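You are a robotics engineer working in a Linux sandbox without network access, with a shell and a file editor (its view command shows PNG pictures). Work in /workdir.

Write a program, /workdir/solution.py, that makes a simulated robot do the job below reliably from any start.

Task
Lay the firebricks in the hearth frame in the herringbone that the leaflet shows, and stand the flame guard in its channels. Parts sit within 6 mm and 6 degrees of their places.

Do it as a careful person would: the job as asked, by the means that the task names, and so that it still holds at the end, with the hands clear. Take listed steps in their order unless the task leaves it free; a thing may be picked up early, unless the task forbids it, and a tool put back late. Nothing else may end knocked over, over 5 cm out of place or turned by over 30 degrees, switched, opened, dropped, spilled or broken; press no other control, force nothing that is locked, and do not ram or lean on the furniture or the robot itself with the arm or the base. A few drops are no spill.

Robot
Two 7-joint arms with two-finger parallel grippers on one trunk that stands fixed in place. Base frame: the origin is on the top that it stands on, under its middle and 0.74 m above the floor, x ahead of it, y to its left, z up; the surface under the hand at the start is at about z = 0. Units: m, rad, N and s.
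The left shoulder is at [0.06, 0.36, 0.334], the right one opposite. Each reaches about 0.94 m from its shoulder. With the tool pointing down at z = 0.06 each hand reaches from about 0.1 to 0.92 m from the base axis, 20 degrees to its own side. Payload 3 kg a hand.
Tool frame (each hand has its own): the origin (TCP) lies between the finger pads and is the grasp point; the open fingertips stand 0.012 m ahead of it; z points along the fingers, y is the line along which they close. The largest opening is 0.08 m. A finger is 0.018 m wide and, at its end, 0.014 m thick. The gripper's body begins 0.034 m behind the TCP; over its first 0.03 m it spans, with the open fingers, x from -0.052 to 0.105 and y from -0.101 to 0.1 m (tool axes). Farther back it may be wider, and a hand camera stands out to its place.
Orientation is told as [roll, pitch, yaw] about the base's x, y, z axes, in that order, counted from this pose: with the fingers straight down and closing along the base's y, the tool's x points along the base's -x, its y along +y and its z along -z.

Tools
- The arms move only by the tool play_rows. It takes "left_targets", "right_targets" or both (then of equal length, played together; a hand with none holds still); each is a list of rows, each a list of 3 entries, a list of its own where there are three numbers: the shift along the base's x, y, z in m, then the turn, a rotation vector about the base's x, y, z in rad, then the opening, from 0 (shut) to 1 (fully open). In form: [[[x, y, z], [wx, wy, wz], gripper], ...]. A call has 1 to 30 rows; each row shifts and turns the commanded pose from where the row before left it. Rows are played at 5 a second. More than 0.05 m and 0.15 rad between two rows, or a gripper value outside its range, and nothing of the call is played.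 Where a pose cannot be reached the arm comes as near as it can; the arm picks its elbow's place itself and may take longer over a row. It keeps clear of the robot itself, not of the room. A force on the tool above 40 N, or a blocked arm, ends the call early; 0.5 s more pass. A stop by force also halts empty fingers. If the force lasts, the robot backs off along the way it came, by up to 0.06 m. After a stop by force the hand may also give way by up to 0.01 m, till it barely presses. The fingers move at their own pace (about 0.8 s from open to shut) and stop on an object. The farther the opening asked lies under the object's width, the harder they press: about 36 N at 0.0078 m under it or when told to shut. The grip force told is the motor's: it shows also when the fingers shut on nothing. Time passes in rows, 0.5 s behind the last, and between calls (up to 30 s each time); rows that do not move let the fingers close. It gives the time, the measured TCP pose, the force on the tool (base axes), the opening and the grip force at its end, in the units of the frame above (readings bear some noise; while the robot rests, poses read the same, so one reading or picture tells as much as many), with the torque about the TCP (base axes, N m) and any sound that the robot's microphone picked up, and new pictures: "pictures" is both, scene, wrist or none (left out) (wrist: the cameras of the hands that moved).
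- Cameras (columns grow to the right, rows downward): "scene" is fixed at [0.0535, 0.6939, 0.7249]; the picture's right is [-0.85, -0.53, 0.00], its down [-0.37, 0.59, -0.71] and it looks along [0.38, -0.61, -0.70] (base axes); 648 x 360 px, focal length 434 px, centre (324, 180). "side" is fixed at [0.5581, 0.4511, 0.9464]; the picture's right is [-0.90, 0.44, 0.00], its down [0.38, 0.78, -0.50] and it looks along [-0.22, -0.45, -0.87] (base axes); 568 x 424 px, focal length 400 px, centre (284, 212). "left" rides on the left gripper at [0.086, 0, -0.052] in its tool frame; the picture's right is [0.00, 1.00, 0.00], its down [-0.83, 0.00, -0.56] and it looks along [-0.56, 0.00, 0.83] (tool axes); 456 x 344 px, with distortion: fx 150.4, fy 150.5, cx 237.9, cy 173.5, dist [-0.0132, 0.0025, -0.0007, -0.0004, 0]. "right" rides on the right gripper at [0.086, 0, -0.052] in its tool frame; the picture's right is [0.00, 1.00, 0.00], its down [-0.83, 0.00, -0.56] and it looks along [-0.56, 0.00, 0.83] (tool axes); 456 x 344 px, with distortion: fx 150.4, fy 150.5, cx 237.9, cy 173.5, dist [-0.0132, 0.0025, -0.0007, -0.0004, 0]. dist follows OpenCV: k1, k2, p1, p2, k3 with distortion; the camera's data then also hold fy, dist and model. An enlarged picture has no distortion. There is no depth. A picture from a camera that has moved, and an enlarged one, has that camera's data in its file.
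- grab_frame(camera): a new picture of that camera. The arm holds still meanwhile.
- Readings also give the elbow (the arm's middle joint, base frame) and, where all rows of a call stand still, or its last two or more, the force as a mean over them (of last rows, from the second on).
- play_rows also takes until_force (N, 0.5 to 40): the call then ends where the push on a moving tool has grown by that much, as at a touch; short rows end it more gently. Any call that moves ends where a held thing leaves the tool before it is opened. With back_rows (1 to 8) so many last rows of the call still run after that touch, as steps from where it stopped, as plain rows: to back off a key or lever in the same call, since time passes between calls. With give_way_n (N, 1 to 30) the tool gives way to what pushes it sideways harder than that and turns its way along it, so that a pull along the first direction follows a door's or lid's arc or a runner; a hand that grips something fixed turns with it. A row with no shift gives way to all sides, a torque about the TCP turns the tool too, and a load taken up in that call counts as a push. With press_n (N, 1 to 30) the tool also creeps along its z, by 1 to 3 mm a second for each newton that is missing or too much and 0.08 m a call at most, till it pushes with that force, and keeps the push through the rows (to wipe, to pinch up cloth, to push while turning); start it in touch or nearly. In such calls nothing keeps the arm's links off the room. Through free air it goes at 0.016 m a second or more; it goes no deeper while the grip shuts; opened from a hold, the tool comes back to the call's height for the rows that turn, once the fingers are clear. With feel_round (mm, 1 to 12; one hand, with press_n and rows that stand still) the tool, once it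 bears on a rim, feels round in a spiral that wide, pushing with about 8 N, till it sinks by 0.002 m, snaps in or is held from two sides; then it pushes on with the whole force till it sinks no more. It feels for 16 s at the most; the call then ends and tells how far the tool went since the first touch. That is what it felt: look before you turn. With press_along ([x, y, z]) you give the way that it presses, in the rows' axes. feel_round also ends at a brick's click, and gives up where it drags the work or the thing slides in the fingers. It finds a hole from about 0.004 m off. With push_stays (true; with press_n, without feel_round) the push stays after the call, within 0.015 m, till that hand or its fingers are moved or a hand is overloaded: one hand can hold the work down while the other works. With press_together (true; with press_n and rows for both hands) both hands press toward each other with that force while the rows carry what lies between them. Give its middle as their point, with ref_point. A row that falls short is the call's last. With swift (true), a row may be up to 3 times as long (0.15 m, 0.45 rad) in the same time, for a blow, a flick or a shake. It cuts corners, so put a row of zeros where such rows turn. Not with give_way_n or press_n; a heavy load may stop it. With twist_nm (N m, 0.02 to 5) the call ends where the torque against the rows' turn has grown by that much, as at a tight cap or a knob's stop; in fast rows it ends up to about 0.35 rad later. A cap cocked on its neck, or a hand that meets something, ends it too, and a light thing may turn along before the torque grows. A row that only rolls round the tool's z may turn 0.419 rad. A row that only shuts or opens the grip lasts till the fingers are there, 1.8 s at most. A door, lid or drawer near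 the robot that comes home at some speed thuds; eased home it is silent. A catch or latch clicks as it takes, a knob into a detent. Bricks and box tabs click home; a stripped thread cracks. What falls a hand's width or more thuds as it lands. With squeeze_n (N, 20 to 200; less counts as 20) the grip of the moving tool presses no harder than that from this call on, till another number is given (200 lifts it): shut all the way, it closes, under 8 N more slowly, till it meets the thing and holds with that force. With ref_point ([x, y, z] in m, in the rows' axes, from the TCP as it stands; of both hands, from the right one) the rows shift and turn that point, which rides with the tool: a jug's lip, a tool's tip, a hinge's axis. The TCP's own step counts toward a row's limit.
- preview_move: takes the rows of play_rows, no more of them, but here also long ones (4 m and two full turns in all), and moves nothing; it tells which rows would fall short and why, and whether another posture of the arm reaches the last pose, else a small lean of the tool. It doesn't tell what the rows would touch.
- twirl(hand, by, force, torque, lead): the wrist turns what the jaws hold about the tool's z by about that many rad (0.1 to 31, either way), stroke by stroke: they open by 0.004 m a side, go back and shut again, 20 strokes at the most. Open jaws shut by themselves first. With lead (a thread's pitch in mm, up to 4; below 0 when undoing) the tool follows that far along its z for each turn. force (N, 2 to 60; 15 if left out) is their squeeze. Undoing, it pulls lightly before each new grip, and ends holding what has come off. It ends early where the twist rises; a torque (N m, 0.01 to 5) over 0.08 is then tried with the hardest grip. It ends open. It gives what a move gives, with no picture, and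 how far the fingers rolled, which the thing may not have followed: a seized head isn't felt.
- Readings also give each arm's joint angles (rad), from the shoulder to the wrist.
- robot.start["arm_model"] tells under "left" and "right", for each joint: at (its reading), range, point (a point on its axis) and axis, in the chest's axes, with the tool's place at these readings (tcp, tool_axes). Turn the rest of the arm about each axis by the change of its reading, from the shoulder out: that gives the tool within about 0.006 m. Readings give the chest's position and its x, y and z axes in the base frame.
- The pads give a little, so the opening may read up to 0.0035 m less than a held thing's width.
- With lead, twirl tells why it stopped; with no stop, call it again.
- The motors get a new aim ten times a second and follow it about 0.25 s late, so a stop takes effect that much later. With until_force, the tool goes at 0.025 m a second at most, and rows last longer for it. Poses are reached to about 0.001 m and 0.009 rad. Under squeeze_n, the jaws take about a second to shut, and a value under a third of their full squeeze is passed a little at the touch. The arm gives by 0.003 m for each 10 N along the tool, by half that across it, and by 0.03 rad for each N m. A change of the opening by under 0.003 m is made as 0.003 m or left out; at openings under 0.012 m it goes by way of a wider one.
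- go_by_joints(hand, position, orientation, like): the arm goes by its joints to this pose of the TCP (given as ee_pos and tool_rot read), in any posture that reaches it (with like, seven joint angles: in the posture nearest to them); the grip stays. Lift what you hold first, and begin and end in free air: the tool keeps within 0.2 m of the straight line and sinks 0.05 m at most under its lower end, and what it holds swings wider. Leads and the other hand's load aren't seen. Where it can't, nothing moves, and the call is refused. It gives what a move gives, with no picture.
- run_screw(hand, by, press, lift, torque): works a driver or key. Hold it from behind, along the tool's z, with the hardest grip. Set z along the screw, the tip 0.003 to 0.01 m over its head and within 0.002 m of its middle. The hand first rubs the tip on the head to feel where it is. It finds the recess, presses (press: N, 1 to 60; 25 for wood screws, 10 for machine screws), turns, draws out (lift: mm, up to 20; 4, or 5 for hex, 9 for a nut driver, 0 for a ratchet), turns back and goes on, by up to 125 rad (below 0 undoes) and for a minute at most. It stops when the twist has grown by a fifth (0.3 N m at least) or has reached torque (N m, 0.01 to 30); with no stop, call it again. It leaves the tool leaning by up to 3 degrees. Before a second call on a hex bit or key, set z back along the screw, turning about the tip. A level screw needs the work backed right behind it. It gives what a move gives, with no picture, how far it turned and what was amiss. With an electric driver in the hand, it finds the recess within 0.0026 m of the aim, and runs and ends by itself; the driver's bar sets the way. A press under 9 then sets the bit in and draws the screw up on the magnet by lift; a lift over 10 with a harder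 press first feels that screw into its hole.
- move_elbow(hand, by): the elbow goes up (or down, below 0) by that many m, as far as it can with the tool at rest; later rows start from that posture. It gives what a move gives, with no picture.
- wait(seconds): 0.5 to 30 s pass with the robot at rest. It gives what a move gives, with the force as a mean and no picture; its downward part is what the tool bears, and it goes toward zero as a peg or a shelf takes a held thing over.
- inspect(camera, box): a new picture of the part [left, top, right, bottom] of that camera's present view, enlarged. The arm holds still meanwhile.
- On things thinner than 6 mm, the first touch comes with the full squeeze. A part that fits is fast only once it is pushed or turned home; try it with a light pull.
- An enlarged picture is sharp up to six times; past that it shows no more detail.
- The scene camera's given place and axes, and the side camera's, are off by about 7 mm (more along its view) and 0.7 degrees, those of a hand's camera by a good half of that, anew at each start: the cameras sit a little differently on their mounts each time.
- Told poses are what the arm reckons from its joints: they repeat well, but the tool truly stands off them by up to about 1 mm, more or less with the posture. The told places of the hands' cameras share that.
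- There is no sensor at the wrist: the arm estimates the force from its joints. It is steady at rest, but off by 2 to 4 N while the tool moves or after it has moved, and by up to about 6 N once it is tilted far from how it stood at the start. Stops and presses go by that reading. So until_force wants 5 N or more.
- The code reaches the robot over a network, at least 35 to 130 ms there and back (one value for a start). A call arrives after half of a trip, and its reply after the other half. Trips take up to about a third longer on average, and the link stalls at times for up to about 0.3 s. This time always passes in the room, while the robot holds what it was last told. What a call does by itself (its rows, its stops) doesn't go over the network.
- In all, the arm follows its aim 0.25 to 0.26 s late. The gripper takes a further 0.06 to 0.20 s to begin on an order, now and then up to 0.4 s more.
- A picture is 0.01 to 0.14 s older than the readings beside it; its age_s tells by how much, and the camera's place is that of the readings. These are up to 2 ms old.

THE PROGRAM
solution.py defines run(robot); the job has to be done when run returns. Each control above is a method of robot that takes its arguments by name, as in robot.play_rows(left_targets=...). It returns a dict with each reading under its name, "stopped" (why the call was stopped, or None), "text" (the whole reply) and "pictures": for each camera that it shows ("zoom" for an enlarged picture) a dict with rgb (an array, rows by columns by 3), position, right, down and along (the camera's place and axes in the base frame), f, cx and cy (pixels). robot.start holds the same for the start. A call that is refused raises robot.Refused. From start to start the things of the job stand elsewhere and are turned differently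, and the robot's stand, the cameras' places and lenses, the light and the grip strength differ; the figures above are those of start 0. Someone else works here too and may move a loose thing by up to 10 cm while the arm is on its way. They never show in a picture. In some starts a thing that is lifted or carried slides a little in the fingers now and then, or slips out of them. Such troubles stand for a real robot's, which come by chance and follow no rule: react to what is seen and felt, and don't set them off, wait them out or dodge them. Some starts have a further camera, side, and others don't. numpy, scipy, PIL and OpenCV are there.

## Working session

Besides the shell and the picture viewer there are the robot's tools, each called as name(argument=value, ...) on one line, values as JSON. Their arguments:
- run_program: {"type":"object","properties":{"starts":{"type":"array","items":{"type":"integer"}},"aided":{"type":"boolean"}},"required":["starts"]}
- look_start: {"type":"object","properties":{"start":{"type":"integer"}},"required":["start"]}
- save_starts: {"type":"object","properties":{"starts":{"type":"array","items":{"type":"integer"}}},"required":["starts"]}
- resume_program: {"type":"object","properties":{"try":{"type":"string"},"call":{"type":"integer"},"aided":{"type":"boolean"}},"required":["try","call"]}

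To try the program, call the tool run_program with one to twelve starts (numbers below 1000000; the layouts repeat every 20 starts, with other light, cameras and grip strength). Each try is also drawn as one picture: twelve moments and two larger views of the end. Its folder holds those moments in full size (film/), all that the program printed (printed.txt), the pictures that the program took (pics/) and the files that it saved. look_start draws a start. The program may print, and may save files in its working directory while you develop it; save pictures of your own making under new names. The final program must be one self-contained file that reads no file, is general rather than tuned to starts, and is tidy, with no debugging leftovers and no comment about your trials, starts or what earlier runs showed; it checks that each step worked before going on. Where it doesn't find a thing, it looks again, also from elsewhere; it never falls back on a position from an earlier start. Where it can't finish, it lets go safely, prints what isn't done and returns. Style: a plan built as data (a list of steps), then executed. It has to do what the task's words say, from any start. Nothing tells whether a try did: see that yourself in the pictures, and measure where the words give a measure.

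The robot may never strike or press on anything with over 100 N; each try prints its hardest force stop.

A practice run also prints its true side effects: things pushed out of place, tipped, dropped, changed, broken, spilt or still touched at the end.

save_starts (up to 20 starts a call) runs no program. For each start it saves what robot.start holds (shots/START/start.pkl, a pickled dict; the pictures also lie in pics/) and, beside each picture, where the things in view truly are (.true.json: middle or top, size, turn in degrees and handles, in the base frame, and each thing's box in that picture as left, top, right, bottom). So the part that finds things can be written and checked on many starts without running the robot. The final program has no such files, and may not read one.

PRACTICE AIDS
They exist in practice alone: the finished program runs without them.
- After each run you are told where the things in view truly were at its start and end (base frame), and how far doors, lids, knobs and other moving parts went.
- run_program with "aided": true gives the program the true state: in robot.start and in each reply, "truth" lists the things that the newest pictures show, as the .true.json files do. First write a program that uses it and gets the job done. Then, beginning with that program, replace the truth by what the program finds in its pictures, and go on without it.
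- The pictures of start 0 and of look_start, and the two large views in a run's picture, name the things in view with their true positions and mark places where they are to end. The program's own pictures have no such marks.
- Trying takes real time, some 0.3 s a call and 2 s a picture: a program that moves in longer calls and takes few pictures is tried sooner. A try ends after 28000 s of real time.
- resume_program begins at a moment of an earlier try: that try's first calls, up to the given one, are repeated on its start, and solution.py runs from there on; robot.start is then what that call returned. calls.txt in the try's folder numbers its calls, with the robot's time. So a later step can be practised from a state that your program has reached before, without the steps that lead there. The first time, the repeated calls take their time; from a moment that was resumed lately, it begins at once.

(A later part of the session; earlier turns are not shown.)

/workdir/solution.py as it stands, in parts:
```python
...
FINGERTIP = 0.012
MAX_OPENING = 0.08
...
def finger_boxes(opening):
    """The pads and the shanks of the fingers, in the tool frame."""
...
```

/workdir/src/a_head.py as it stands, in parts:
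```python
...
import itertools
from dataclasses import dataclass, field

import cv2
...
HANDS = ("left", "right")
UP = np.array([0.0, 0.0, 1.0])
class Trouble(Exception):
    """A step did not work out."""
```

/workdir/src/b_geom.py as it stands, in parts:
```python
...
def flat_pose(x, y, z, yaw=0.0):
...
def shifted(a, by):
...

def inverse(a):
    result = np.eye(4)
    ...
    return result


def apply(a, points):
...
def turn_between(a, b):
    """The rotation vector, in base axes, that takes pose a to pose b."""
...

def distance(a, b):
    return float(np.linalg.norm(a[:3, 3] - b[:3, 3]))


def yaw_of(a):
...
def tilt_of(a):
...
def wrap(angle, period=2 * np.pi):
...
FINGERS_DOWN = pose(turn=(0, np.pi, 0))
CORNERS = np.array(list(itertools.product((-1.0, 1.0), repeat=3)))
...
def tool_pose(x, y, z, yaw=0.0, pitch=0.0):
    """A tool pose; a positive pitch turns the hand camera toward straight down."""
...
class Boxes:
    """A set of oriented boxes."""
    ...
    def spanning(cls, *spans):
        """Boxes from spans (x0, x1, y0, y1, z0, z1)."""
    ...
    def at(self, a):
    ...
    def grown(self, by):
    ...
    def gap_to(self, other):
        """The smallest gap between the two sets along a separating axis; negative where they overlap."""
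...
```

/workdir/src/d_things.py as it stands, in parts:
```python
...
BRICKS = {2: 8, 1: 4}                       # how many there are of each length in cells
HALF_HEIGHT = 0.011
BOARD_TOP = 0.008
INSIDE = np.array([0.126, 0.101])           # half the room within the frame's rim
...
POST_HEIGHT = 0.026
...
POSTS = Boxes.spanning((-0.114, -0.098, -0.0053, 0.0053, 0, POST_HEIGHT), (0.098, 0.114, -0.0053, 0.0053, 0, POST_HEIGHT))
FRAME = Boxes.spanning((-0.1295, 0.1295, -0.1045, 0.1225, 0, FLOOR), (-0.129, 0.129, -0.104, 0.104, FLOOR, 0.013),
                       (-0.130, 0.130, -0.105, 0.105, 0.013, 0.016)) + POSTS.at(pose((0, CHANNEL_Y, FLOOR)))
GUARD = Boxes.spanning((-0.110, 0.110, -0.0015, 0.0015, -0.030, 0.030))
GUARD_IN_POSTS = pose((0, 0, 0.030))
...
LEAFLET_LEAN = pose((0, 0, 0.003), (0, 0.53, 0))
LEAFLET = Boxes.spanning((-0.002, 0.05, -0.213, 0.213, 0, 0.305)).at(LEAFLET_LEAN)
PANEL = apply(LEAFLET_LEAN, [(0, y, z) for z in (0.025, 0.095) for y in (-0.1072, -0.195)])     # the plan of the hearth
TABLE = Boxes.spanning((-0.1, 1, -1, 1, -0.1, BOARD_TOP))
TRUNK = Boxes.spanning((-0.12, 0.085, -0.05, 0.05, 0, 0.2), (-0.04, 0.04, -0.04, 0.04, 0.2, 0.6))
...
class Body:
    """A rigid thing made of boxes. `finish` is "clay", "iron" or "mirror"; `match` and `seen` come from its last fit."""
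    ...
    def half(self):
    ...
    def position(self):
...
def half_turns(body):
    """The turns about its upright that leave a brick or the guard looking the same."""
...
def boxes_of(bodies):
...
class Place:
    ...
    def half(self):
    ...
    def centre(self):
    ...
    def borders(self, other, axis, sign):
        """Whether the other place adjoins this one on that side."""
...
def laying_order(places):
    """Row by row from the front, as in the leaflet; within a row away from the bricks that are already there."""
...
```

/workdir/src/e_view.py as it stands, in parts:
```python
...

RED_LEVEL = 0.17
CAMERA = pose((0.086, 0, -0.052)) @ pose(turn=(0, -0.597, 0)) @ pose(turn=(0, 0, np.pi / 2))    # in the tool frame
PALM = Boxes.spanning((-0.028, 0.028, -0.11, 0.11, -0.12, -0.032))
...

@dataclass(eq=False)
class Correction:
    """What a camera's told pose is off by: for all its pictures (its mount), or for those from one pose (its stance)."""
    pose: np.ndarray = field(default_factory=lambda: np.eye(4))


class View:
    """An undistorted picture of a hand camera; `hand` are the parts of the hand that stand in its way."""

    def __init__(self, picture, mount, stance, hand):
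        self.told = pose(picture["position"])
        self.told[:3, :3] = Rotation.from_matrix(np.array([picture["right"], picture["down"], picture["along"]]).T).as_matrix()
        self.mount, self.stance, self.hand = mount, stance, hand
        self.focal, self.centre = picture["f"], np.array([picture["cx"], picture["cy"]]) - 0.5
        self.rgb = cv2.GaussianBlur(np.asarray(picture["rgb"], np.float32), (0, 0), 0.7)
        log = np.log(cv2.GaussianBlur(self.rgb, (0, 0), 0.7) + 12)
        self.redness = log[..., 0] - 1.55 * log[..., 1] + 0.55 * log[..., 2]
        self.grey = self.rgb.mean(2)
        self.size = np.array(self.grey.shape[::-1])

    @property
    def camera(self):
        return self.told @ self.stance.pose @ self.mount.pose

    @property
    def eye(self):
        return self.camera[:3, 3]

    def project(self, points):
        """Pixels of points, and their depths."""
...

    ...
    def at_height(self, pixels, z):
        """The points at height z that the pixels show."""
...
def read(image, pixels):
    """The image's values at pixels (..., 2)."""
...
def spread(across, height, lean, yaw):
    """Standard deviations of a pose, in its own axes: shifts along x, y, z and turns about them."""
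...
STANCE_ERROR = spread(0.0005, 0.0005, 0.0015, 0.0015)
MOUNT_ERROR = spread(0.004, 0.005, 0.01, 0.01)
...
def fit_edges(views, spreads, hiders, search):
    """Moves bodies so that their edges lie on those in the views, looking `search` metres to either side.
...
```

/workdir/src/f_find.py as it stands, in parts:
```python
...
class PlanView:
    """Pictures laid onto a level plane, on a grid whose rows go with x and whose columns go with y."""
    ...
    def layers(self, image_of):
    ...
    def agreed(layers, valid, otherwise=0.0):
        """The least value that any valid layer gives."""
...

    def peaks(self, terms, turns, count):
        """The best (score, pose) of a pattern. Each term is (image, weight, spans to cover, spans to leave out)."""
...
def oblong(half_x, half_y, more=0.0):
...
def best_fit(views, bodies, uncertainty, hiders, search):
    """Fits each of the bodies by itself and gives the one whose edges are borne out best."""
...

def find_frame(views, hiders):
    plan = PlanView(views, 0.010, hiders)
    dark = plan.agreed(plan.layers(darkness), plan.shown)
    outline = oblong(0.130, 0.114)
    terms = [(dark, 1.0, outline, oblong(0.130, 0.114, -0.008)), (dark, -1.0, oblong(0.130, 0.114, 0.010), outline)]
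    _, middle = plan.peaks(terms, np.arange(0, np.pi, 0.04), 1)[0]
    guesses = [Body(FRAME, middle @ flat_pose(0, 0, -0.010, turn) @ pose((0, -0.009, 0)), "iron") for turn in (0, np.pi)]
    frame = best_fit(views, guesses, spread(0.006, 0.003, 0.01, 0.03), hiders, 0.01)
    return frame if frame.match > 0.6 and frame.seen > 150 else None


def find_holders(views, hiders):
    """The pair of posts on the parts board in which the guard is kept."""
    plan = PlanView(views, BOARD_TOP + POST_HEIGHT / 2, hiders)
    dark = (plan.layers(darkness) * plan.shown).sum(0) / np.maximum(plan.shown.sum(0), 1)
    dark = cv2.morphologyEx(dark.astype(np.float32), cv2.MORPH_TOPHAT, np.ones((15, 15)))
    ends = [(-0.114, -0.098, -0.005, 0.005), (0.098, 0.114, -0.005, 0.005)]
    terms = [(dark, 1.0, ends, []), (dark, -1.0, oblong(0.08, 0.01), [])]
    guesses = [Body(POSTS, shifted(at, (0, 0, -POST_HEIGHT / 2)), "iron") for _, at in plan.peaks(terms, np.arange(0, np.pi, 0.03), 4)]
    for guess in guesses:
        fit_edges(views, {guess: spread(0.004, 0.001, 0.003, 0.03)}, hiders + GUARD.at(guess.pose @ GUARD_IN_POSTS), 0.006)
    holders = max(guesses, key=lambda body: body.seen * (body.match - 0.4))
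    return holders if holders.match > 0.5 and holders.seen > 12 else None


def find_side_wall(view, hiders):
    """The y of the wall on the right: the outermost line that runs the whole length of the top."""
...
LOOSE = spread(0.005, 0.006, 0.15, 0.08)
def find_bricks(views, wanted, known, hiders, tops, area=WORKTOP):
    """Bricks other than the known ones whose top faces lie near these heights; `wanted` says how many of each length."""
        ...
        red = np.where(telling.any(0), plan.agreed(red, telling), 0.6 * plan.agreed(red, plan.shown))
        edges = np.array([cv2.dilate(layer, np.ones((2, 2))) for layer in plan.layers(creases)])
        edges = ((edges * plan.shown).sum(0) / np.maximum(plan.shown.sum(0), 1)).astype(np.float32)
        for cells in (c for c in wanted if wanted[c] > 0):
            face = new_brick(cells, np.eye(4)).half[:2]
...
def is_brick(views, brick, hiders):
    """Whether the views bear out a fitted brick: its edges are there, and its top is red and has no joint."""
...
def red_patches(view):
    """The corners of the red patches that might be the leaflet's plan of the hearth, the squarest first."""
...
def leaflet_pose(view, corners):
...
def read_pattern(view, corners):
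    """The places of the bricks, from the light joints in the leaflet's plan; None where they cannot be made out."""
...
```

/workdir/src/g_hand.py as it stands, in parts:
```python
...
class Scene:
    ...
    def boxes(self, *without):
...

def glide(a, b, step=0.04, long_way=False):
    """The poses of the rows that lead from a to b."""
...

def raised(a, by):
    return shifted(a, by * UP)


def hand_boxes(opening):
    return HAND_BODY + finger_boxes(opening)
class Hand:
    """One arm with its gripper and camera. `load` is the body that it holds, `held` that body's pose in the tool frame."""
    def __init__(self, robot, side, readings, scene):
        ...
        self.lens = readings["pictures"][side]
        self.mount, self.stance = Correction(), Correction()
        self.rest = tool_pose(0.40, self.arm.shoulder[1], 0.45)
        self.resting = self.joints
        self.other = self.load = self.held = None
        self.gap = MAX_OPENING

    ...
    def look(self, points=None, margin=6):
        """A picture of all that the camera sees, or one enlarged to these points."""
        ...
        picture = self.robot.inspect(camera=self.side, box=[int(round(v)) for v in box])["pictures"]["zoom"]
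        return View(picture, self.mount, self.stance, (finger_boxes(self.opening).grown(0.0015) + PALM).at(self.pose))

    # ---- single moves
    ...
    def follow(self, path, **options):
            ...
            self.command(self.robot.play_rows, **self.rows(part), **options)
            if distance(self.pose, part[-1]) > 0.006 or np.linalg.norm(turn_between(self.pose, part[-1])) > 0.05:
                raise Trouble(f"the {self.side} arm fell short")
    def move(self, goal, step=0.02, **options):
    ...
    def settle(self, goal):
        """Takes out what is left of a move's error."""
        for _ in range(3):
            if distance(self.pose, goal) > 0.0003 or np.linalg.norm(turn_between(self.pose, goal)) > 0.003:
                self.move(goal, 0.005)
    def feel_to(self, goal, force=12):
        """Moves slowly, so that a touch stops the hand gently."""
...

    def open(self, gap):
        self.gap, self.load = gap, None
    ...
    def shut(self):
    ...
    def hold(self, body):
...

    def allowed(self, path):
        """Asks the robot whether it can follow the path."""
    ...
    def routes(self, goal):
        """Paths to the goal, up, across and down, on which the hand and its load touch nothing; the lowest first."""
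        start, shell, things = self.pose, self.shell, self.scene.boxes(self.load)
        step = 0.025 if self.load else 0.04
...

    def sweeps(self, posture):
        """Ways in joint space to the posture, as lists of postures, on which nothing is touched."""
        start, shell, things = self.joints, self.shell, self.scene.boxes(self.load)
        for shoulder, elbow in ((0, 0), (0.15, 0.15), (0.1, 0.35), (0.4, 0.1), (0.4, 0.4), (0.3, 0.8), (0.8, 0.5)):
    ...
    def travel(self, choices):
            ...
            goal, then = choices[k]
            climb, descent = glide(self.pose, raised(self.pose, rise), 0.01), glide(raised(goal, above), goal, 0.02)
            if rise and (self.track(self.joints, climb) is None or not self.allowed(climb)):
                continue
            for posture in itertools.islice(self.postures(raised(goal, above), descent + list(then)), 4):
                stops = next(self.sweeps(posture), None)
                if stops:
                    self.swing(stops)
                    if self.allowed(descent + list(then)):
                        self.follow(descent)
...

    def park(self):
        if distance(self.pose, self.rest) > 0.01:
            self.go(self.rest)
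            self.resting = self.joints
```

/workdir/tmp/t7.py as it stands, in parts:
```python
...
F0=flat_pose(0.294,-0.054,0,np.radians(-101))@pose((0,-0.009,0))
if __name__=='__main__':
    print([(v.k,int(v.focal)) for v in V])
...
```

View /workdir/tmp/m.png

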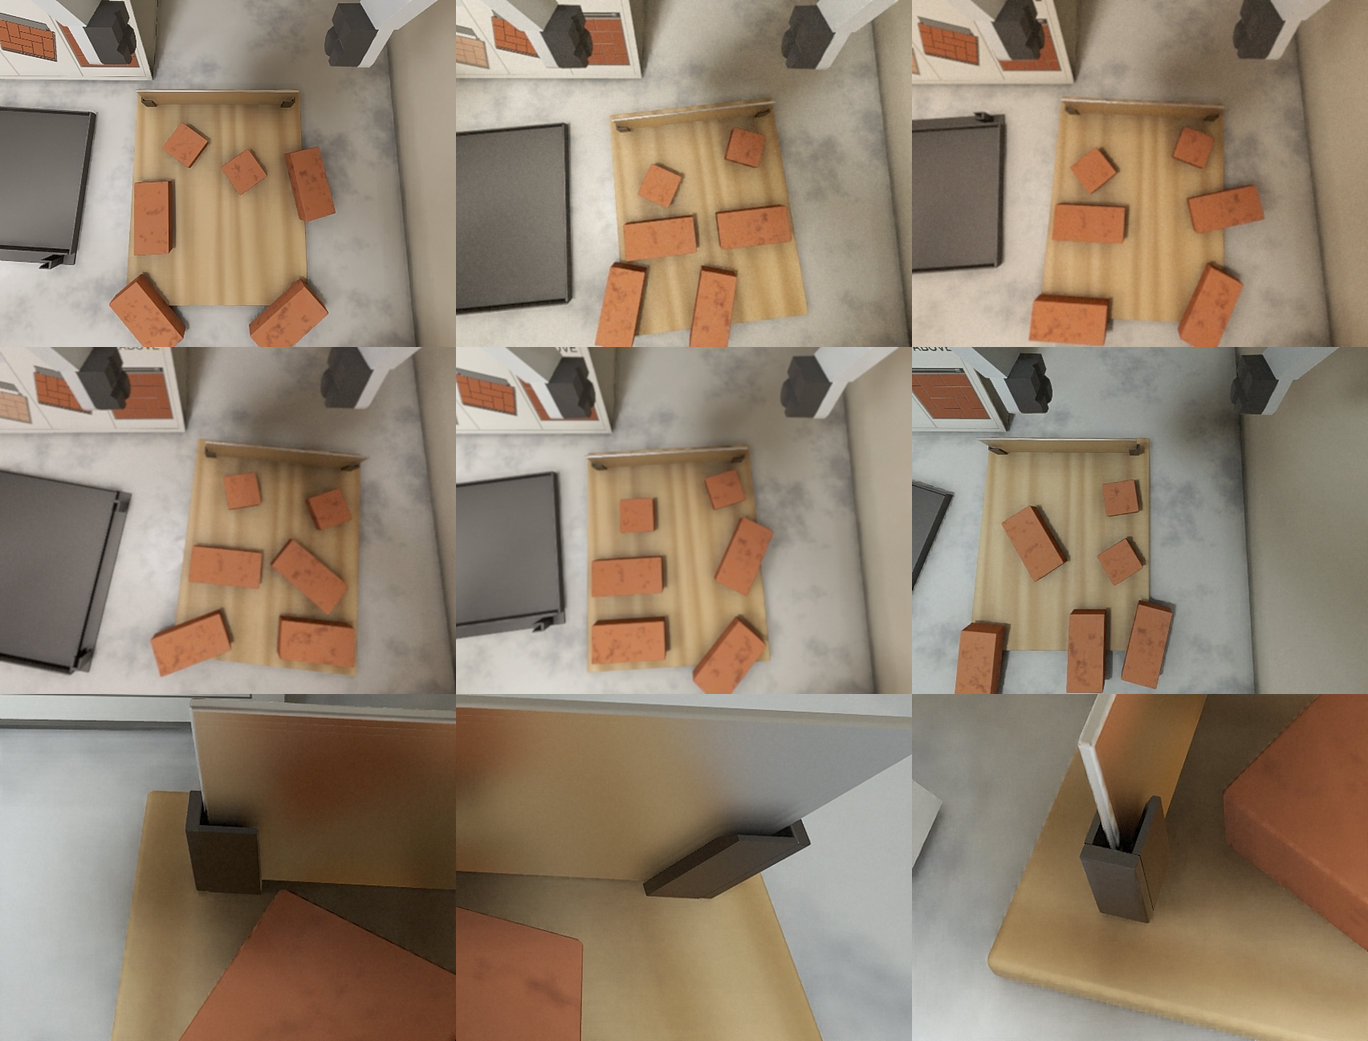

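```bash
cd /workdir; python - <<'E'
import re
def sub(f,a,b):
    s=open(f).read(); assert s.count(a)==1,(f,a,s.count(a)); open(f,'w').write(s.replace(a,b))
f='src/e_view.py'
sub(f,'RED_LEVEL = 0.17','RED_LEVEL = 0.14')
sub(f,'''class View:
    """An undistorted picture of a hand camera; `hand` are the parts of the hand that stand in its way."""

    def __init__(self, picture, mount, stance, hand):''','''def redness_of(rgb):
    """About 0.28 higher on the bricks than on wood, iron and stone, in light and in shade."""
    log = np.log(cv2.GaussianBlur(np.asarray(rgb, np.float32), (0, 0), 1.0) + 12)
    return log[..., 0] - 1.55 * log[..., 1] + 0.55 * log[..., 2]


def aimed_at(point, yaw, pitch, reach):
    """The tool pose from which the hand camera has the point in the middle of its picture, `reach` away."""
    tool = tool_pose(0, 0, 0, yaw, pitch)
    return shifted(tool, point - apply(tool @ CAMERA, (0, 0, reach)))


class View:
    """An undistorted picture of a hand camera with its colour cast; `hand` are the parts of the hand that stand in its way."""

    def __init__(self, picture, cast, mount, stance, hand):''')
sub(f,'''        log = np.log(cv2.GaussianBlur(self.rgb, (0, 0), 0.7) + 12)
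        self.redness = log[..., 0] - 1.55 * log[..., 1] + 0.55 * log[..., 2]
''','''        self.redness = redness_of(picture["rgb"]) - cast
''')
f='src/f_find.py'
s=open(f).read()
a=s.index('def find_frame'); b=s.index('def find_side_wall')
s=s[:a]+'''def find_frame(views, hiders):
    plan = PlanView(views, 0.010, hiders)
    dark = plan.agreed(plan.layers(darkness), plan.shown)
    outline = oblong(0.130, 0.114)
    terms = [(dark, 1.0, outline, oblong(0.130, 0.114, -0.008)), (dark, -1.0, oblong(0.130, 0.114, 0.010), outline)]
    _, middle = plan.peaks(terms, np.arange(0, np.pi, 0.04), 1)[0]
    guesses = [Body(FRAME, middle @ flat_pose(0, 0, -0.010, turn) @ pose((0, back, 0)), "iron")
               for turn in (0, np.pi) for back in (-0.002, -0.009, -0.016)]
    frame = best_fit(views, guesses, spread(0.006, 0.002, 0.005, 0.03), hiders, 0.01)
    return frame if frame.match > 0.7 and frame.seen > 150 else None


def find_guard(views, hiders, area):
    """The guard where it stands in its holders: a bright line, with a dark post under each end."""
    low, high = (PlanView(views, BOARD_TOP + z, hiders, area) for z in (POST_HEIGHT / 2, 2 * GUARD.halves[0, 2]))
    dark = cv2.morphologyEx(-low.mean(low.layers(lambda view: np.log(view.grey + 15))), cv2.MORPH_TOPHAT, np.ones((15, 15)))
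    bright = high.mean([cv2.morphologyEx(layer, cv2.MORPH_TOPHAT, np.ones((5, 5)))
                        for layer in high.layers(lambda view: np.log(view.rgb[..., 2] + 15))])
    ends = [(-0.114, -0.098, -0.005, 0.005), (0.098, 0.114, -0.005, 0.005)]
    terms = [(np.minimum(dark / 0.6, 1), 1.0, ends, []), (np.minimum(dark / 0.6, 1), -1.0, oblong(0.08, 0.01), []),
             (np.minimum(bright / 0.2, 1), 1.0, oblong(0.11, 0.0015), []), (np.minimum(bright / 0.2, 1), -1.0, oblong(0.11, 0.01), oblong(0.11, 0.005))]
    score, top = high.peaks(terms, np.arange(0, np.pi, 0.015), 1)[0]
    return Body(GUARD, raised(top, -GUARD.halves[0, 2]), "mirror", score) if score > 0.3 else None


'''+s[b:]
s=s.replace('''    def peaks(self''','''    def mean(self, layers):
        return ((layers * self.shown).sum(0) / np.maximum(self.shown.sum(0), 1)).astype(np.float32)

    def peaks(self''')
s=s.replace('''        edges = np.array([cv2.dilate(layer, np.ones((2, 2))) for layer in plan.layers(creases)])
        edges = ((edges * plan.shown).sum(0) / np.maximum(plan.shown.sum(0), 1)).astype(np.float32)
''','''        edges = plan.mean([cv2.dilate(layer, np.ones((2, 2))) for layer in plan.layers(creases)])
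''')
open(f,'w').write(s)
f='src/g_hand.py'
sub(f,'''def raised(a, by):
    return shifted(a, by * UP)


''','')
sub('src/b_geom.py','''def inverse(a):''','''def raised(a, by):
    return shifted(a, by * UP)


def inverse(a):''')
sub('src/b_geom.py','''def distance(a, b):''','''def angle(a, b):
    return float(np.linalg.norm(turn_between(a, b)))


def distance(a, b):''')
s=open(f).read()
s=s.replace('np.linalg.norm(turn_between(self.pose, part[-1]))','angle(self.pose, part[-1])').replace('np.linalg.norm(turn_between(self.pose, goal))','angle(self.pose, goal)')
s=s.replace('''        self.mount, self.stance = Correction(), Correction()
''','''        self.cast = float(np.median(redness_of(self.lens["rgb"])))
        self.mount, self.stance = Correction(), Correction()
''')
s=s.replace('''        return View(picture, self.mount, self.stance, (finger_boxes(self.opening).grown(0.0015) + PALM).at(self.pose))
''','''        return View(picture, self.cast, self.mount, self.stance, (finger_boxes(self.opening).grown(0.0015) + PALM).at(self.pose))

    def views(self, points):
        return [self.look(), self.look(points)]
''')
a=s.index('@dataclass\nclass Scene'); b=s.index('def glide')
s=s[:a]+'''@dataclass
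class Scene:
    """What is known of the room and of the things in it. `laid` gives the brick at each filled place."""
    walls: Boxes = field(default_factory=Boxes)
    leaflet: Body = None
    frame: Body = None
    holders: Body = None
    guard: Body = None
    loose: list = field(default_factory=list)
    laid: dict = field(default_factory=dict)

    @property
    def room(self):
        return TABLE + TRUNK + self.walls + (LEAFLET.at(self.leaflet.pose) if self.leaflet else Boxes())

    def things(self, *without):
        things = [self.frame, self.holders, self.guard, *self.loose, *self.laid.values()]
        return boxes_of(thing for thing in things if thing and thing not in without)

    def obstacles(self, *without):
        return self.room + self.things(*without)

    def hiders(self, *without):
        """What may stand in a camera's way."""
        things = [self.leaflet, self.holders, self.guard, *self.loose, *self.laid.values()]
        return boxes_of(thing for thing in things if thing and thing not in without)


'''+s[b:]
s=s.replace('self.scene.boxes(self.load)','self.scene.obstacles(self.load)')
s=s.replace('''    def sweeps(self, posture):
        """Ways in joint space to the posture, as lists of postures, on which nothing is touched."""
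        start, shell, things = self.joints, self.shell''','''    def sweeps(self, start, posture):
        """Ways in joint space between the postures, as lists of postures, on which nothing is touched."""
        shell, things = self.shell''')
s=s.replace('''            climb, descent = glide(self.pose, raised(self.pose, rise), 0.01), glide(raised(goal, above), goal, 0.02)
            if rise and (self.track(self.joints, climb) is None or not self.allowed(climb)):
                continue
            for posture in itertools.islice(self.postures(raised(goal, above), descent + list(then)), 4):
                stops = next(self.sweeps(posture), None)
                if stops:
                    self.swing(stops)
''','''            climb = glide(self.pose, raised(self.pose, rise), 0.01) if rise else []
            descent = glide(raised(goal, above), goal, 0.02)
            start = self.arm.track(self.joints, [self.pose] + climb)
            if start is None or not self.allowed(climb):
                continue
            for posture in itertools.islice(self.postures(raised(goal, above), descent + list(then)), 4):
                stops = next(self.sweeps(start[-1], posture), None)
                if stops:
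                    self.follow(climb)
                    self.swing(stops)
''')
s=s.replace('''        self.resting = self.joints
        self.other''','''        self.resting = self.joints
        self.calibrated = False
        self.other''')
s=s.replace('''    def park(self):
        if distance(self.pose, self.rest) > 0.01:
            self.go(self.rest)
            self.resting = self.joints
''','''    @property
    def parked(self):
        return distance(self.pose, self.rest) < 0.01

    def park(self):
        if not self.parked:
            self.go(self.rest)
            self.resting = self.joints
''')
open(f,'w').write(s)
sub('src/d_things.py','''LEAFLET = Boxes.spanning((-0.002, 0.05, -0.213, 0.213, 0, 0.305)).at(LEAFLET_LEAN)''',
'''SHEET = Boxes.spanning((0, 0.002, -0.210, 0.210, 0, 0.300)).at(LEAFLET_LEAN)
LEAFLET = Boxes.spanning((-0.003, 0.05, -0.215, 0.215, 0, 0.305)).at(LEAFLET_LEAN)              # with its prop, and room to spare''')
E
cat > src/h_survey.py <<'E'
# ---------------------------------------------------------------------------------- looking round

ON_TABLE = spread(0.004, 0.0003, 0.001, 0.02)
BOARD_OFFSET = 0.315                        # from the leaflet's middle to that of each parts board


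def patch(x, y, half_x, half_y):
    return np.array([x, y, 0.02]) + CORNERS * (half_x, half_y, 0)


class Survey:
    """Finds the room and the things in it, and keeps the scene up to date."""

    def __init__(self, scene, left, right):
        self.scene, self.left, self.right = scene, left, right
        self.places, self.leaflet_views = [], []
        self.frame_known = self.parts_known = False
        self.rounds = 0

    @staticmethod
    def views_from(hand, tools, points):
        """Views of the points from each of the tool poses that the hand can get to."""
        hand.other.park()
        views = []
        for tool in tools:
            if next(hand.postures(tool), None) is not None:
                hand.go(tool)
                views += hand.views(points)
        if not views:
            raise Trouble(f"the {hand.side} hand finds no place to look from")
        return views

    def read_leaflet(self):
        hand = self.right
        hand.other.park()
        for x, y in ((0.42, -0.15), (0.38, -0.28), (0.38, 0.0), (0.32, -0.15)):
            hand.go(tool_pose(x, y, 0.27, 0, -0.45))
            wide = hand.look()
            for rough in red_patches(wide)[:3]:
                close = hand.look(wide.at_height(rough, PANEL[:, 2]))
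                for corners in red_patches(close)[:1]:
                    places = read_pattern(close, corners)
                    if places:
                        self.places, self.leaflet_views = laying_order(places), [wide]
                        self.scene.leaflet = Body(SHEET, leaflet_pose(close, corners), "mirror")
                        return
        raise Trouble("the leaflet's plan cannot be made out")

    def find_frame(self):
        scene = self.scene
        y = scene.leaflet.position[1]
        for x, aside, yaw in ((0.35, 0, 0), (0.33, -0.12, 0.6), (0.33, 0.12, -0.3)):
            views = self.views_from(self.right, [aimed_at((x, y + aside, 0), yaw, 0.45, 0.33)], patch(x, y + aside, 0.2, 0.25))
            frame = find_frame(views, scene.leaflet.boxes)
            if frame:
                self.shift_hearth(frame.pose)
                self.frame_known = True
                return
        raise Trouble("the hearth frame is not to be seen")

    def shift_hearth(self, to):
        """Gives the frame a new pose and takes along what lies in it."""
        scene = self.scene
        for brick in scene.laid.values():
            brick.pose = to @ inverse(scene.frame.pose) @ brick.pose
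        scene.frame = Body(FRAME, to, "iron")

    def frame_views(self, hand, stands):
        frame = self.scene.frame
        x, y, _ = frame.position - hand.arm.shoulder
        tools = [aimed_at(frame.position, np.arctan2(y, x) / 2 + yaw, pitch, 0.25) for yaw, pitch in stands]
        return self.views_from(hand, tools, frame.boxes.corners())

    def calibrate(self, hand):
        """Finds how the hand's camera sits on its mount, from views of the frame."""
        frame = self.scene.frame
        views = self.frame_views(hand, ((0.9, 0.35), (0, 0.1), (-0.9, 0.35)))
        frame.pose = flat_pose(*frame.position[:2], 0, yaw_of(frame.pose))
        for search in (0.012, 0.005):
            fit_edges(views, {frame: ON_TABLE, hand.mount: MOUNT_ERROR}, self.scene.hiders(), search)
        fit_edges(views, {frame: ON_TABLE, hand.mount: MOUNT_ERROR, **{view.stance: STANCE_ERROR for view in views}}, self.scene.hiders(), 0.002)
        if frame.match < 0.85 or len(views) < 4:
            hand.mount.pose = np.eye(4)
            raise Trouble(f"the {hand.side} camera's views of the frame do not agree")
        hand.calibrated = True
        if hand is self.right:
            fit_edges(self.leaflet_views + views[::2], {self.scene.leaflet: spread(0.008, 0.0005, 0.002, 0.03)}, Boxes(), 0.012)

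    def board_views(self, hand):
        """Views of the hand's side of the table; from elsewhere in each round."""
        y = self.scene.leaflet.position[1] + np.copysign(BOARD_OFFSET, hand.arm.shoulder[1])
        inward, height = -np.sign(y) * (0.0, 0.5, 0.25)[self.rounds % 3], (0.0, 0.05, 0.1)[self.rounds % 3]
        tools = [aimed_at((x, y, 0), inward, pitch, 0.31 + height) for x, pitch in ((0.42, 0.55), (0.36, 0.2))]
        return self.views_from(hand, tools, patch(0.37, y, 0.17, 0.22))

    def find_parts(self):
        """Checks which places are filled, and finds the guard and all bricks that are not in place."""
        scene = self.scene
        right = self.board_views(self.right)
        if not len(scene.walls):
            y = find_side_wall(right[0], scene.leaflet.boxes)
            scene.walls = Boxes.spanning((-0.2, 1, y - 0.3, y, 0, 1.5), (scene.leaflet.position[0] + 0.19, 1.2, -1, 1, 0, 1.5))
        middle = self.frame_views(self.right, ((0.5, 0.45), (-0.4, 0.3)))
        self.follow_hearth(middle, 0.006)
        for place, brick in list(scene.laid.items()):
            if not self.is_seated(middle, place, brick):
                del scene.laid[place]
        left = self.board_views(self.left)
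        y = scene.frame.position[1]
        areas = [(right, (0.10, 0.66, -0.72, y - 0.1)), (left, (0.10, 0.66, y + 0.1, 0.72)), (middle, (0.10, 0.60, y - 0.2, y + 0.2))]
        if not scene.holders:
            guards = [find_guard(views, scene.leaflet.boxes + scene.frame.boxes.grown(0.01), area) for views, area in areas[:2]]
            scene.guard = max(guards, key=lambda guard: guard.match if guard else 0)
            if not scene.guard:
                raise Trouble("the flame guard is not to be seen")
            scene.holders = Body(POSTS, scene.guard.pose @ inverse(GUARD_IN_POSTS), "iron")
        scene.loose = []
        for top, (views, area) in itertools.product((0.028, 0.048), areas):
            known = scene.loose + list(scene.laid.values())
            wanted = {cells: count - sum(brick.cells == cells for brick in known) for cells, count in BRICKS.items()}
            if any(wanted.values()):
                scene.loose += find_bricks(views, wanted, known, scene.hiders(*known), [top], area)
        self.rounds += 1
        self.parts_known = len(scene.loose) + len(scene.laid) == len(self.places) or self.rounds % 3 == 0

    def follow_hearth(self, views, search):
        """Fits the frame to the views; the laid bricks go with it."""
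        scene = self.scene
        frame = Body(FRAME, flat_pose(*scene.frame.position[:2], 0, yaw_of(scene.frame.pose)), "iron")
        fit_edges(views, {frame: spread(0.003, 0.001, 0.003, 0.015)}, scene.hiders(), search)
        if frame.match < 0.7:
            raise Trouble("the frame is not where it was")
        self.shift_hearth(frame.pose)

    def is_seated(self, views, place, brick):
        """Fits the brick to the views, and tells whether it lies flat at its place."""
        hiders = self.scene.hiders(brick)
        fit_edges(views, {brick: spread(0.001, 0.002, 0.04, 0.02)}, hiders, 0.002)
        off = inverse(self.scene.frame.pose @ place.pose) @ brick.pose
        return (is_brick(views, brick, hiders) and np.hypot(*off[:2, 3]) < 0.0048 and abs(off[2, 3]) < 0.003
                and tilt_of(off) < 0.05 and abs(wrap(yaw_of(off), place.cells * np.pi / 2)) < 0.07)


E
cat > src/i_bricks.py <<'E'
# ---------------------------------------------------------------------------------- laying bricks

GRIP_GAP, RELEASE_GAP = 0.061, 0.056        # openings on the way to a brick, and to let it go
HOVER = 0.035                               # height over a grip from which the hand looks
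LOOK_HEIGHT, SLIDE_HEIGHT = 0.028, 0.016    # heights of a brick over its seat: above the others, and between them but above the rim
JOINT = 0.0007                              # the gap aimed at between bricks
IN_FINGERS = np.array([0.004, 0.001, 0.003, 0.012, 0.08, 0.012])


@dataclass
class Grip:
    """How to take a brick: `at` is the brick's pose, turned so that the fingers close along its y, `tool` the tool's in that frame."""
    cost: float
    brick: Body
    at: np.ndarray
    tool: np.ndarray
    aside: float

    @property
    def pose(self):
        return self.at @ pose((0, self.aside, 0)) @ self.tool


def grips_of(brick):
    spare = brick.half[0] - 0.0125 - 0.007 * (brick.cells - 1)
    for turn, depth, along, pitch, aside in itertools.product(
            half_turns(brick), (0.008, 0.0055), np.linspace(-spare, spare, 2 * brick.cells + 1), (0, 0.2, -0.2, 0.4, -0.4), (0, 0.003, -0.003)):
        cost = 300 * (0.008 - depth) + 20 * abs(along) + 2 * abs(pitch) + 100 * abs(aside)
        tool = pose((along, 0, HALF_HEIGHT - depth), (0, pitch, 0)) @ pose((0, 0, FINGERTIP)) @ FINGERS_DOWN
        yield Grip(cost, brick, brick.pose @ turn, tool, aside)


class Layer:
    """Takes loose bricks and lays them in the frame."""

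    def __init__(self, survey):
        self.survey, self.scene, self.hands = survey, survey.scene, (survey.left, survey.right)

    def lay(self, place):
        bricks = [brick for brick in self.scene.loose if brick.cells == place.cells]
        if not bricks:
            raise Trouble("no brick of that kind is to be seen")
        choice = self.choose(bricks, place)
        if not choice:
            raise Trouble("no brick of that kind can be taken")
        hand, grip = choice
        self.take(hand, grip)
        self.bring(hand, place)

    # ---- choosing

    def room_for(self, grip):
        return hand_boxes(GRIP_GAP).at(grip.pose).gap_to(self.scene.obstacles(grip.brick))

    def drop_for(self, seated, brick):
        """How far above the tool pose `seated` the brick has to be let go for the hand to touch nothing; None if too far."""
        hand, things = hand_boxes(RELEASE_GAP), self.scene.obstacles(brick)
        return next((drop for drop in np.arange(0.0005, 0.0136, 0.0005) if hand.at(raised(seated, drop)).gap_to(things) > 0.0013), None)

    def ways_in(self, place, brick, tool):
        """The turns with which a brick, held with the tool at that pose in its frame, can be let into the place: (turn, goal, then)."""
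        ways = []
        for turn in half_turns(brick):
            seated = self.scene.frame.pose @ place.pose @ turn @ tool
            drop = self.drop_for(seated, brick)
            if drop is not None:
                ways.append((turn, raised(seated, LOOK_HEIGHT), [raised(seated, drop)]))
        return ways

    def choose(self, bricks, place):
        """The hand and the grip with which one of the bricks gets to the place most easily."""
        best, lowest, placing = None, np.inf, {}
        for grip in sorted((grip for brick in bricks for grip in grips_of(brick)), key=lambda grip: grip.cost):
            if grip.cost >= lowest:
                break
            room = self.room_for(grip)
            cost = grip.cost + 400 * max(0.0, 0.005 - room) + 2 * tilt_of(grip.at)
            for hand in self.hands:
                if room < 0.0015 or cost >= lowest:
                    break
                key = hand.side, grip.tool.tobytes()
                if key not in placing:
                    placing[key] = min((hand.effort(*way[1:]) for way in self.ways_in(place, grip.brick, grip.tool)), default=np.inf)
                total = cost + placing[key] + hand.effort(raised(grip.pose, HOVER), [grip.pose]) + 0.3 * hand.parked
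                if total < lowest:
                    best, lowest = (hand, grip), total
        return best

    # ---- taking

    def take(self, hand, grip):
        scene, brick = self.scene, grip.brick
        hand.other.park()
        hand.gap = GRIP_GAP
        hand.travel([(raised(grip.pose, HOVER), [grip.pose])])
        brick.pose = grip.at
        views = hand.views(brick.boxes.grown(0.015).corners())
        near = [other for other in scene.loose if other.boxes.gap_to(brick.boxes) < 0.03]
        fit_edges(views, {other: LOOSE / (1 if other is brick else 3) for other in near}, scene.hiders(*near), 0.005)
        if not is_brick(views, brick, scene.hiders(brick)):
            raise Trouble("the brick is not where it was")
        grip.at = brick.pose
        if self.room_for(grip) < 0.0005:
            raise Trouble("there is no room for the fingers")
        hand.move(shifted(grip.pose, 0.014 * grip.at[:3, 2]), 0.01)
        hand.feel_to(grip.pose)
        hand.shut()
        if not 0.044 < hand.opening < 0.051:
            raise Trouble("the fingers have not closed on the brick")
        hand.load, hand.held = brick, inverse(grip.tool)
        hand.move(raised(hand.pose, HOVER), 0.01)
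        self.check_hold(hand, hand.views(brick.boxes.corners()))

    def check_hold(self, hand, views):
        """Measures how the brick sits in the fingers."""
        brick = hand.load
        hiders = self.scene.hiders(brick)
        for shifts, turns in (([(0, 0)], [0]), (itertools.product((-0.01, 0, 0.01), (0, 0.004)), (-0.3, -0.15, 0, 0.15, 0.3))):
            guesses = [Body(brick.shape, hand.pose @ pose((x, 0, z), (0, turn, 0)) @ hand.held, "clay")
                       for (x, z), turn in itertools.product(shifts, turns)]
            best = best_fit(views, guesses, IN_FINGERS, hiders, 0.004)
            if best.match > 0.85:
                break
        if not is_brick(views, best, hiders):
            raise Trouble("the brick is not in the fingers as it should be")
        brick.pose = best.pose
        hand.hold(brick)

    # ---- laying

    def aim(self, place):
        """Where the brick is to lie in the frame, given how its neighbours lie, and the way in which it is free to stand off."""
        into_frame = inverse(self.scene.frame.pose)
        spot, free = np.array(place.pose), np.zeros(3)
        for axis in (0, 1):
            limits = {}
            for sign in (-1, 1):
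                faces = [(sign * brick.boxes.at(into_frame).corners()[:, axis]).min()
                         for other, brick in self.scene.laid.items() if place.borders(other, axis, sign)]
                free[axis] += sign * (not faces)
                if abs(sign * place.centre[axis] + place.half[axis] - INSIDE[axis]) < 0.002:
                    faces.append(INSIDE[axis])
                if faces:
                    limits[sign] = sign * (min(faces) - (place.half[axis] - 0.0005) - JOINT)
            if len(limits) == 2:
                spot[axis, 3] = np.mean(list(limits.values()))
            elif axis == 1 and limits:
                spot[axis, 3], = limits.values()
            else:
                spot[axis, 3] = np.clip(spot[axis, 3], limits.get(-1, -1), limits.get(1, 1))
        return self.scene.frame.pose @ spot, self.scene.frame.pose[:3, :3] @ free

    def sight(self, hand, place):
        """Measures the frame, the bricks round the place and the brick in the hand, all in the same pictures."""
        scene, brick = self.scene, hand.load
        views = hand.views(brick.boxes.grown(0.02).corners())
        self.check_hold(hand, views)
        self.survey.follow_hearth(views, 0.005)
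        near = [laid for laid in scene.laid.values() if laid.boxes.gap_to(brick.shape.at(scene.frame.pose @ place.pose)) < 0.01]
        if near:
            fit_edges(views, {laid: spread(0.0006, 0.0003, 0.003, 0.006) for laid in near}, scene.hiders(*near), 0.0015)

    def bring(self, hand, place):
        scene, brick = self.scene, hand.load
        ways = self.ways_in(place, brick, inverse(hand.held))
        turn = ways[hand.travel([way[1:] for way in ways])][0]
        for _ in range(5):
            self.sight(hand, place)
            spot, free = self.aim(place)
            seated = spot @ turn @ inverse(hand.held)
            drop = self.drop_for(seated, brick)
            if drop is None:
                raise Trouble("the hand has no room at the place")
            above = shifted(seated, 0.0035 * free + LOOK_HEIGHT * UP)
            if distance(hand.pose, above) > 0.007 or angle(hand.pose, above) > 0.03:
                hand.move(above, 0.01)
                continue
            try:
                self.let_in(hand, above, seated, drop)
                break
            except Trouble:
                hand.move(raised(hand.pose, above[2, 3] - hand.pose[2, 3]), 0.005)
        else:
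            raise Trouble("the brick does not go into its place")
        hand.open(RELEASE_GAP)
        brick.pose = spot @ turn
        hand.move(raised(hand.pose, HOVER), 0.01)
        views = hand.views(brick.boxes.grown(0.02).corners())
        scene.loose.remove(brick)
        scene.laid[place] = brick
        self.survey.follow_hearth(views, 0.003)
        if not self.survey.is_seated(views, place, brick):
            raise Trouble("the brick does not lie flat at its place")

    @staticmethod
    def let_in(hand, above, seated, drop):
        """Lowers the brick beside its neighbours, slides it up to them and lowers it as far as the fingers can go."""
        hand.settle(above)
        hand.feel_to(raised(above, SLIDE_HEIGHT - LOOK_HEIGHT))
        hand.feel_to(raised(seated, SLIDE_HEIGHT))
        hand.settle(raised(seated, SLIDE_HEIGHT))
        hand.feel_to(raised(seated, drop))

    def put_aside(self, hand):
        """Sets the brick in the hand down on the nearest free spot."""
        brick, tool = hand.load, inverse(hand.held)
        things = self.scene.things(brick) + self.scene.leaflet.boxes
        spots = [flat_pose(x, y, BOARD_TOP + HALF_HEIGHT, yaw) for x in np.arange(0.26, 0.5, 0.03) for y in np.arange(-0.45, 0.45, 0.03)
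                 for yaw in np.arange(4) * np.pi / 2]
        for spot in sorted(spots, key=lambda spot: distance(spot, brick.pose) + 0.02 * angle(spot, brick.pose)):
            low = raised(spot @ tool, -BOARD_TOP - 0.002)
            if (brick.shape.at(spot).gap_to(things) > 0.03 and hand_boxes(GRIP_GAP).at(low).gap_to(things) > 0.01
                    and hand.effort(raised(low, HOVER), [low]) < 1.5):
                hand.travel([(raised(low, HOVER), [low])])
                hand.touch_down(low)
                hand.open(GRIP_GAP)
                return
        raise Trouble("there is no free spot for the brick")


E
cat > src/k_run.py <<'E'
# ---------------------------------------------------------------------------------- the plan

@dataclass
class Step:
    name: str
    done: Callable[[], bool]
    action: Callable[[], None]
    tries: int = 4


class Job:
    """The hands, what is known of the scene, and the workers that act on it."""

    def __init__(self, robot):
        self.scene, readings = Scene(), dict(robot.start)
        self.hands = left, right = [Hand(robot, side, readings, self.scene) for side in HANDS]
        left.other, right.other = right, left
        self.survey = Survey(self.scene, left, right)
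        self.layer = Layer(self.survey)

    def is_laid(self, number):
        return number < len(self.survey.places) and self.survey.places[number] in self.scene.laid

    def lay(self, number):
        self.layer.lay(self.survey.places[number])

    def recover(self):
        """Frees the hands after a step went wrong; everything is then looked for anew."""
        self.survey.frame_known = self.survey.parts_known = False
        for hand in self.hands:
            if hand.load and hand.opening > 0.04:
                hand.move(raised(hand.pose, max(0.0, 0.065 - hand.pose[2, 3])), 0.01)
                self.layer.put_aside(hand)
            elif hand.gap == 0:
                hand.open(min(hand.opening + 0.008, MAX_OPENING))
            if hand.pose[2, 3] < 0.08:
                hand.move(raised(hand.pose, HOVER), 0.01)

    def withdraw(self):
        for hand in self.hands:
            hand.park()


def make_plan(job):
    survey = job.survey
    return [
        Step("read the leaflet", lambda: bool(survey.places), survey.read_leaflet),
        Step("find the frame", lambda: survey.frame_known, survey.find_frame, tries=30),
        *[Step(f"calibrate the {hand.side} camera", lambda hand=hand: hand.calibrated, partial(survey.calibrate, hand)) for hand in job.hands],
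        Step("find the parts", lambda: survey.parts_known, survey.find_parts, tries=30),
        *[Step(f"lay brick {n + 1}", partial(job.is_laid, n), partial(job.lay, n)) for n in range(sum(BRICKS.values()))],
        Step("withdraw the hands", lambda: all(hand.parked for hand in job.hands), job.withdraw),
    ]


def run(robot):
    job = Job(robot)
    plan = make_plan(job)
    while (step := next((step for step in plan if not step.done()), None)) and step.tries:
        step.tries -= 1
        try:
            step.action()
        except Trouble as trouble:
            print(f"{step.name}: {trouble}")
            job.recover()
    undone = [step.name for step in plan if not step.done()]
    print("Not done: " + ", ".join(undone) if undone else "The hearth is finished.")
E
python - <<'E'
def sub(f,a,b):
    s=open(f).read(); assert s.count(a)==1,(f,a,s.count(a)); open(f,'w').write(s.replace(a,b))
sub('/workdir/src/a_head.py','from dataclasses import dataclass, field\n','from collections.abc import Callable\nfrom dataclasses import dataclass, field\nfrom functools import partial\n')
f='/workdir/src/g_hand.py'
sub(f,'''    def allowed(self, path):''','''    def effort(self, goal, then):
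        """How awkward it is to be at the goal and go on along `then` while the other arm rests; infinite if it cannot be done."""
        posture = next(self.postures(goal, then, self.other.resting), None)
        return np.inf if posture is None else float(self.strain(posture))

    def allowed(self, path):''')
sub(f,'''    def open(self, gap):''','''    def touch_down(self, lowest):
        """Lowers the hand until it, or what it holds, bears on something. Tells whether it did."""
        try:
            self.feel_to(lowest, 7)
        except Trouble:
            return True
        return False

    def open(self, gap):''')
E
cat > devtail.py <<'E'


# ==== development wrapper (not part of the final program)
import pickle as _pk, time as _tm, traceback as _tb, functools as _ft
np.set_printoptions(precision=1, suppress=True, linewidth=200)
_D = dict(log=[], truth={}, out=None, job=None, depth=0)
def P(*a):
    print(f"[{len(_D['log'])}]", *a, file=_D['out'], flush=True)
def _slim(r):
    r = dict(r)
    r['pictures'] = {k: {a: b for a, b in p.items() if a != 'rgb'} for k, p in r.get('pictures', {}).items()}
    return r
class _Rec:
    def __init__(s, robot):
        s.r, s.Refused, s.start = robot, robot.Refused, robot.start
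    def __getattr__(s, name):
        def call(**k):
            try: r = getattr(s.r, name)(**k)
            except s.Refused as e:
                _D['log'].append((name, k, str(e))); P('REFUSED', name, e); raise
            _D['log'].append((name, k, _slim(r)))
            if r.get('truth'): _D['truth'] = r['truth']
            if r.get('stopped'): P('STOP', name, r['stopped'])
            t = [l for l in r['text'].split('\n') if l.strip() and not l.startswith(('left_', 'right_', 'clock', 'chest'))]
            if name in ('play_rows', 'go_by_joints') and any(w in r['text'] for w in ('short', 'sound', 'thud', 'click')): P('TEXT', ' '.join(t)[:300])
            return r
        return call
def _fmt(a):
    return f"({a[0,3]*1000:.1f},{a[1,3]*1000:.1f},{a[2,3]*1000:.1f} y{np.degrees(yaw_of(a)):.1f} t{np.degrees(tilt_of(a)):.1f})"
def _err(b):
    T = [t for t in _D['truth'] or [] if 'firebrick' in t['name'] and 'leaflet' not in t['name']] if b.finish == 'clay' else [t for t in _D['truth'] or [] if t['name'] == ('flame guard' if b.shape is GUARD else 'hearth frame')]
    if not T: return ''
    p = apply(b.pose, (0, 0.009, 0.015)) if b.shape is FRAME else b.position
    t = min(T, key=lambda t: np.linalg.norm(p - t['centre']))
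    return f"err{(p - t['centre'])*1000} {wrap(np.degrees(yaw_of(b.pose)) - t['yaw'], 90):.1f}/{np.degrees(tilt_of(b.pose)) - t['tilt']:.1f}"
def _hook(cls, name, after=None, before=None):
    f = getattr(cls, name)
    @_ft.wraps(f)
    def g(*a, **k):
        t = _tm.time()
        if before: P(name, before(*a, **k))
        try: r = f(*a, **k)
        except Trouble as e:
            P(name, 'TROUBLE', e); raise
        if after: P(name, after(r, *a, **k), f"{_tm.time()-t:.0f}s")
        return r
    setattr(cls, name, staticmethod(g) if isinstance(cls.__dict__[name], staticmethod) else g)
def _b(b): return f"{b.cells if b.finish=='clay' else ''}{_fmt(b.pose)} m{b.match:.2f}/{b.seen} {_err(b)}"
exec(_HOOKS)
_run = run
def run(robot):
    _D['out'] = _D['out'] or open('out.txt', 'w'); _D['truth'] = robot.start.get('truth')
    try: _run(_Rec(robot))
    except Exception:
        P(_tb.format_exc()); print('CRASH', _tb.format_exc()[-300:])
    finally:
        if not hasattr(robot, 'replay'): _pk.dump((robot.start, _D['log']), open('log.pkl', 'wb'))
E
cat > hooks.py <<'E'
_hook(Survey, 'read_leaflet', lambda r, s: _b(s.scene.leaflet))
_hook(Survey, 'find_frame', lambda r, s: _b(s.scene.frame))
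_hook(Survey, 'calibrate', lambda r, s, h: f"{h.side} {h.mount.pose[:3,3]*1000} {turn_between(np.eye(4),h.mount.pose)*1000} {_b(s.scene.frame)} leaflet {_fmt(s.scene.leaflet.pose)} {s.scene.leaflet.match:.2f}")
_hook(Survey, 'find_parts', lambda r, s: f"laid {len(s.scene.laid)} loose {len(s.scene.loose)} wall {s.scene.walls.corners()[:8,1].max():.3f} guard {s.scene.guard and _b(s.scene.guard)}\n" + '\n'.join('      ' + _fmt(b.pose) + f" {b.cells} m{b.match:.2f}" for b in s.scene.loose))
_hook(Survey, 'follow_hearth', lambda r, s, v, se: _b(s.scene.frame))
_hook(Survey, 'is_seated', lambda r, s, v, p, b: f"{r} off{_fmt(inverse(s.scene.frame.pose @ p.pose) @ b.pose)} {_b(b)}")
_hook(Layer, 'lay', before=lambda s, p: f"==== {p}")
_hook(Layer, 'choose', lambda r, s, b, p: r and f"{r[0].side} cost {r[1].cost:.2f} room {s.room_for(r[1])*1000:.1f} brick {_fmt(r[1].at)} tool {_fmt(r[1].tool)} aside {r[1].aside}")
_hook(Layer, 'take', lambda r, s, h, g: f"opening {h.opening} q{h.joints}")
_hook(Layer, 'check_hold', lambda r, s, h, v: f"tool-in-brick {_fmt(inverse(h.held))} {_b(h.load)}")
_hook(Layer, 'aim', lambda r, s, p: f"{(inverse(s.scene.frame.pose) @ r[0])[:2,3]*1000 - p.centre*1000} free {r[1]}")
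_hook(Layer, 'let_in', lambda r, h, a, se, d: f"drop {d*1000:.1f} miss {(h.pose[:3,3]-raised(se,d)[:3,3])*1000} {turn_between(se,h.pose)*1000} F{h.readings[h.side+'_wrist_force']}")
_hook(Layer, 'put_aside', lambda r, s, h: _fmt(h.pose))
_hook(Hand, 'swing', before=lambda h, st: f"{h.side} {h.joints} -> {st[-1]}")
E
cat > build.py <<'E'
import glob,sys
src=''.join(open(f).read() for f in sorted(glob.glob('/workdir/src/*.py')))
def dev(): return src+'\n_HOOKS = '+repr(open('/workdir/hooks.py').read())+'\n'+open('/workdir/devtail.py').read()
if __name__=='__main__':
    s=src if 'final' in sys.argv else dev(); compile(s,'s','exec'); open('/workdir/solution.py','w').write(s); print(len(s.split('\n')),'lines')
E
python build.py
```

```text
1583 lines
```

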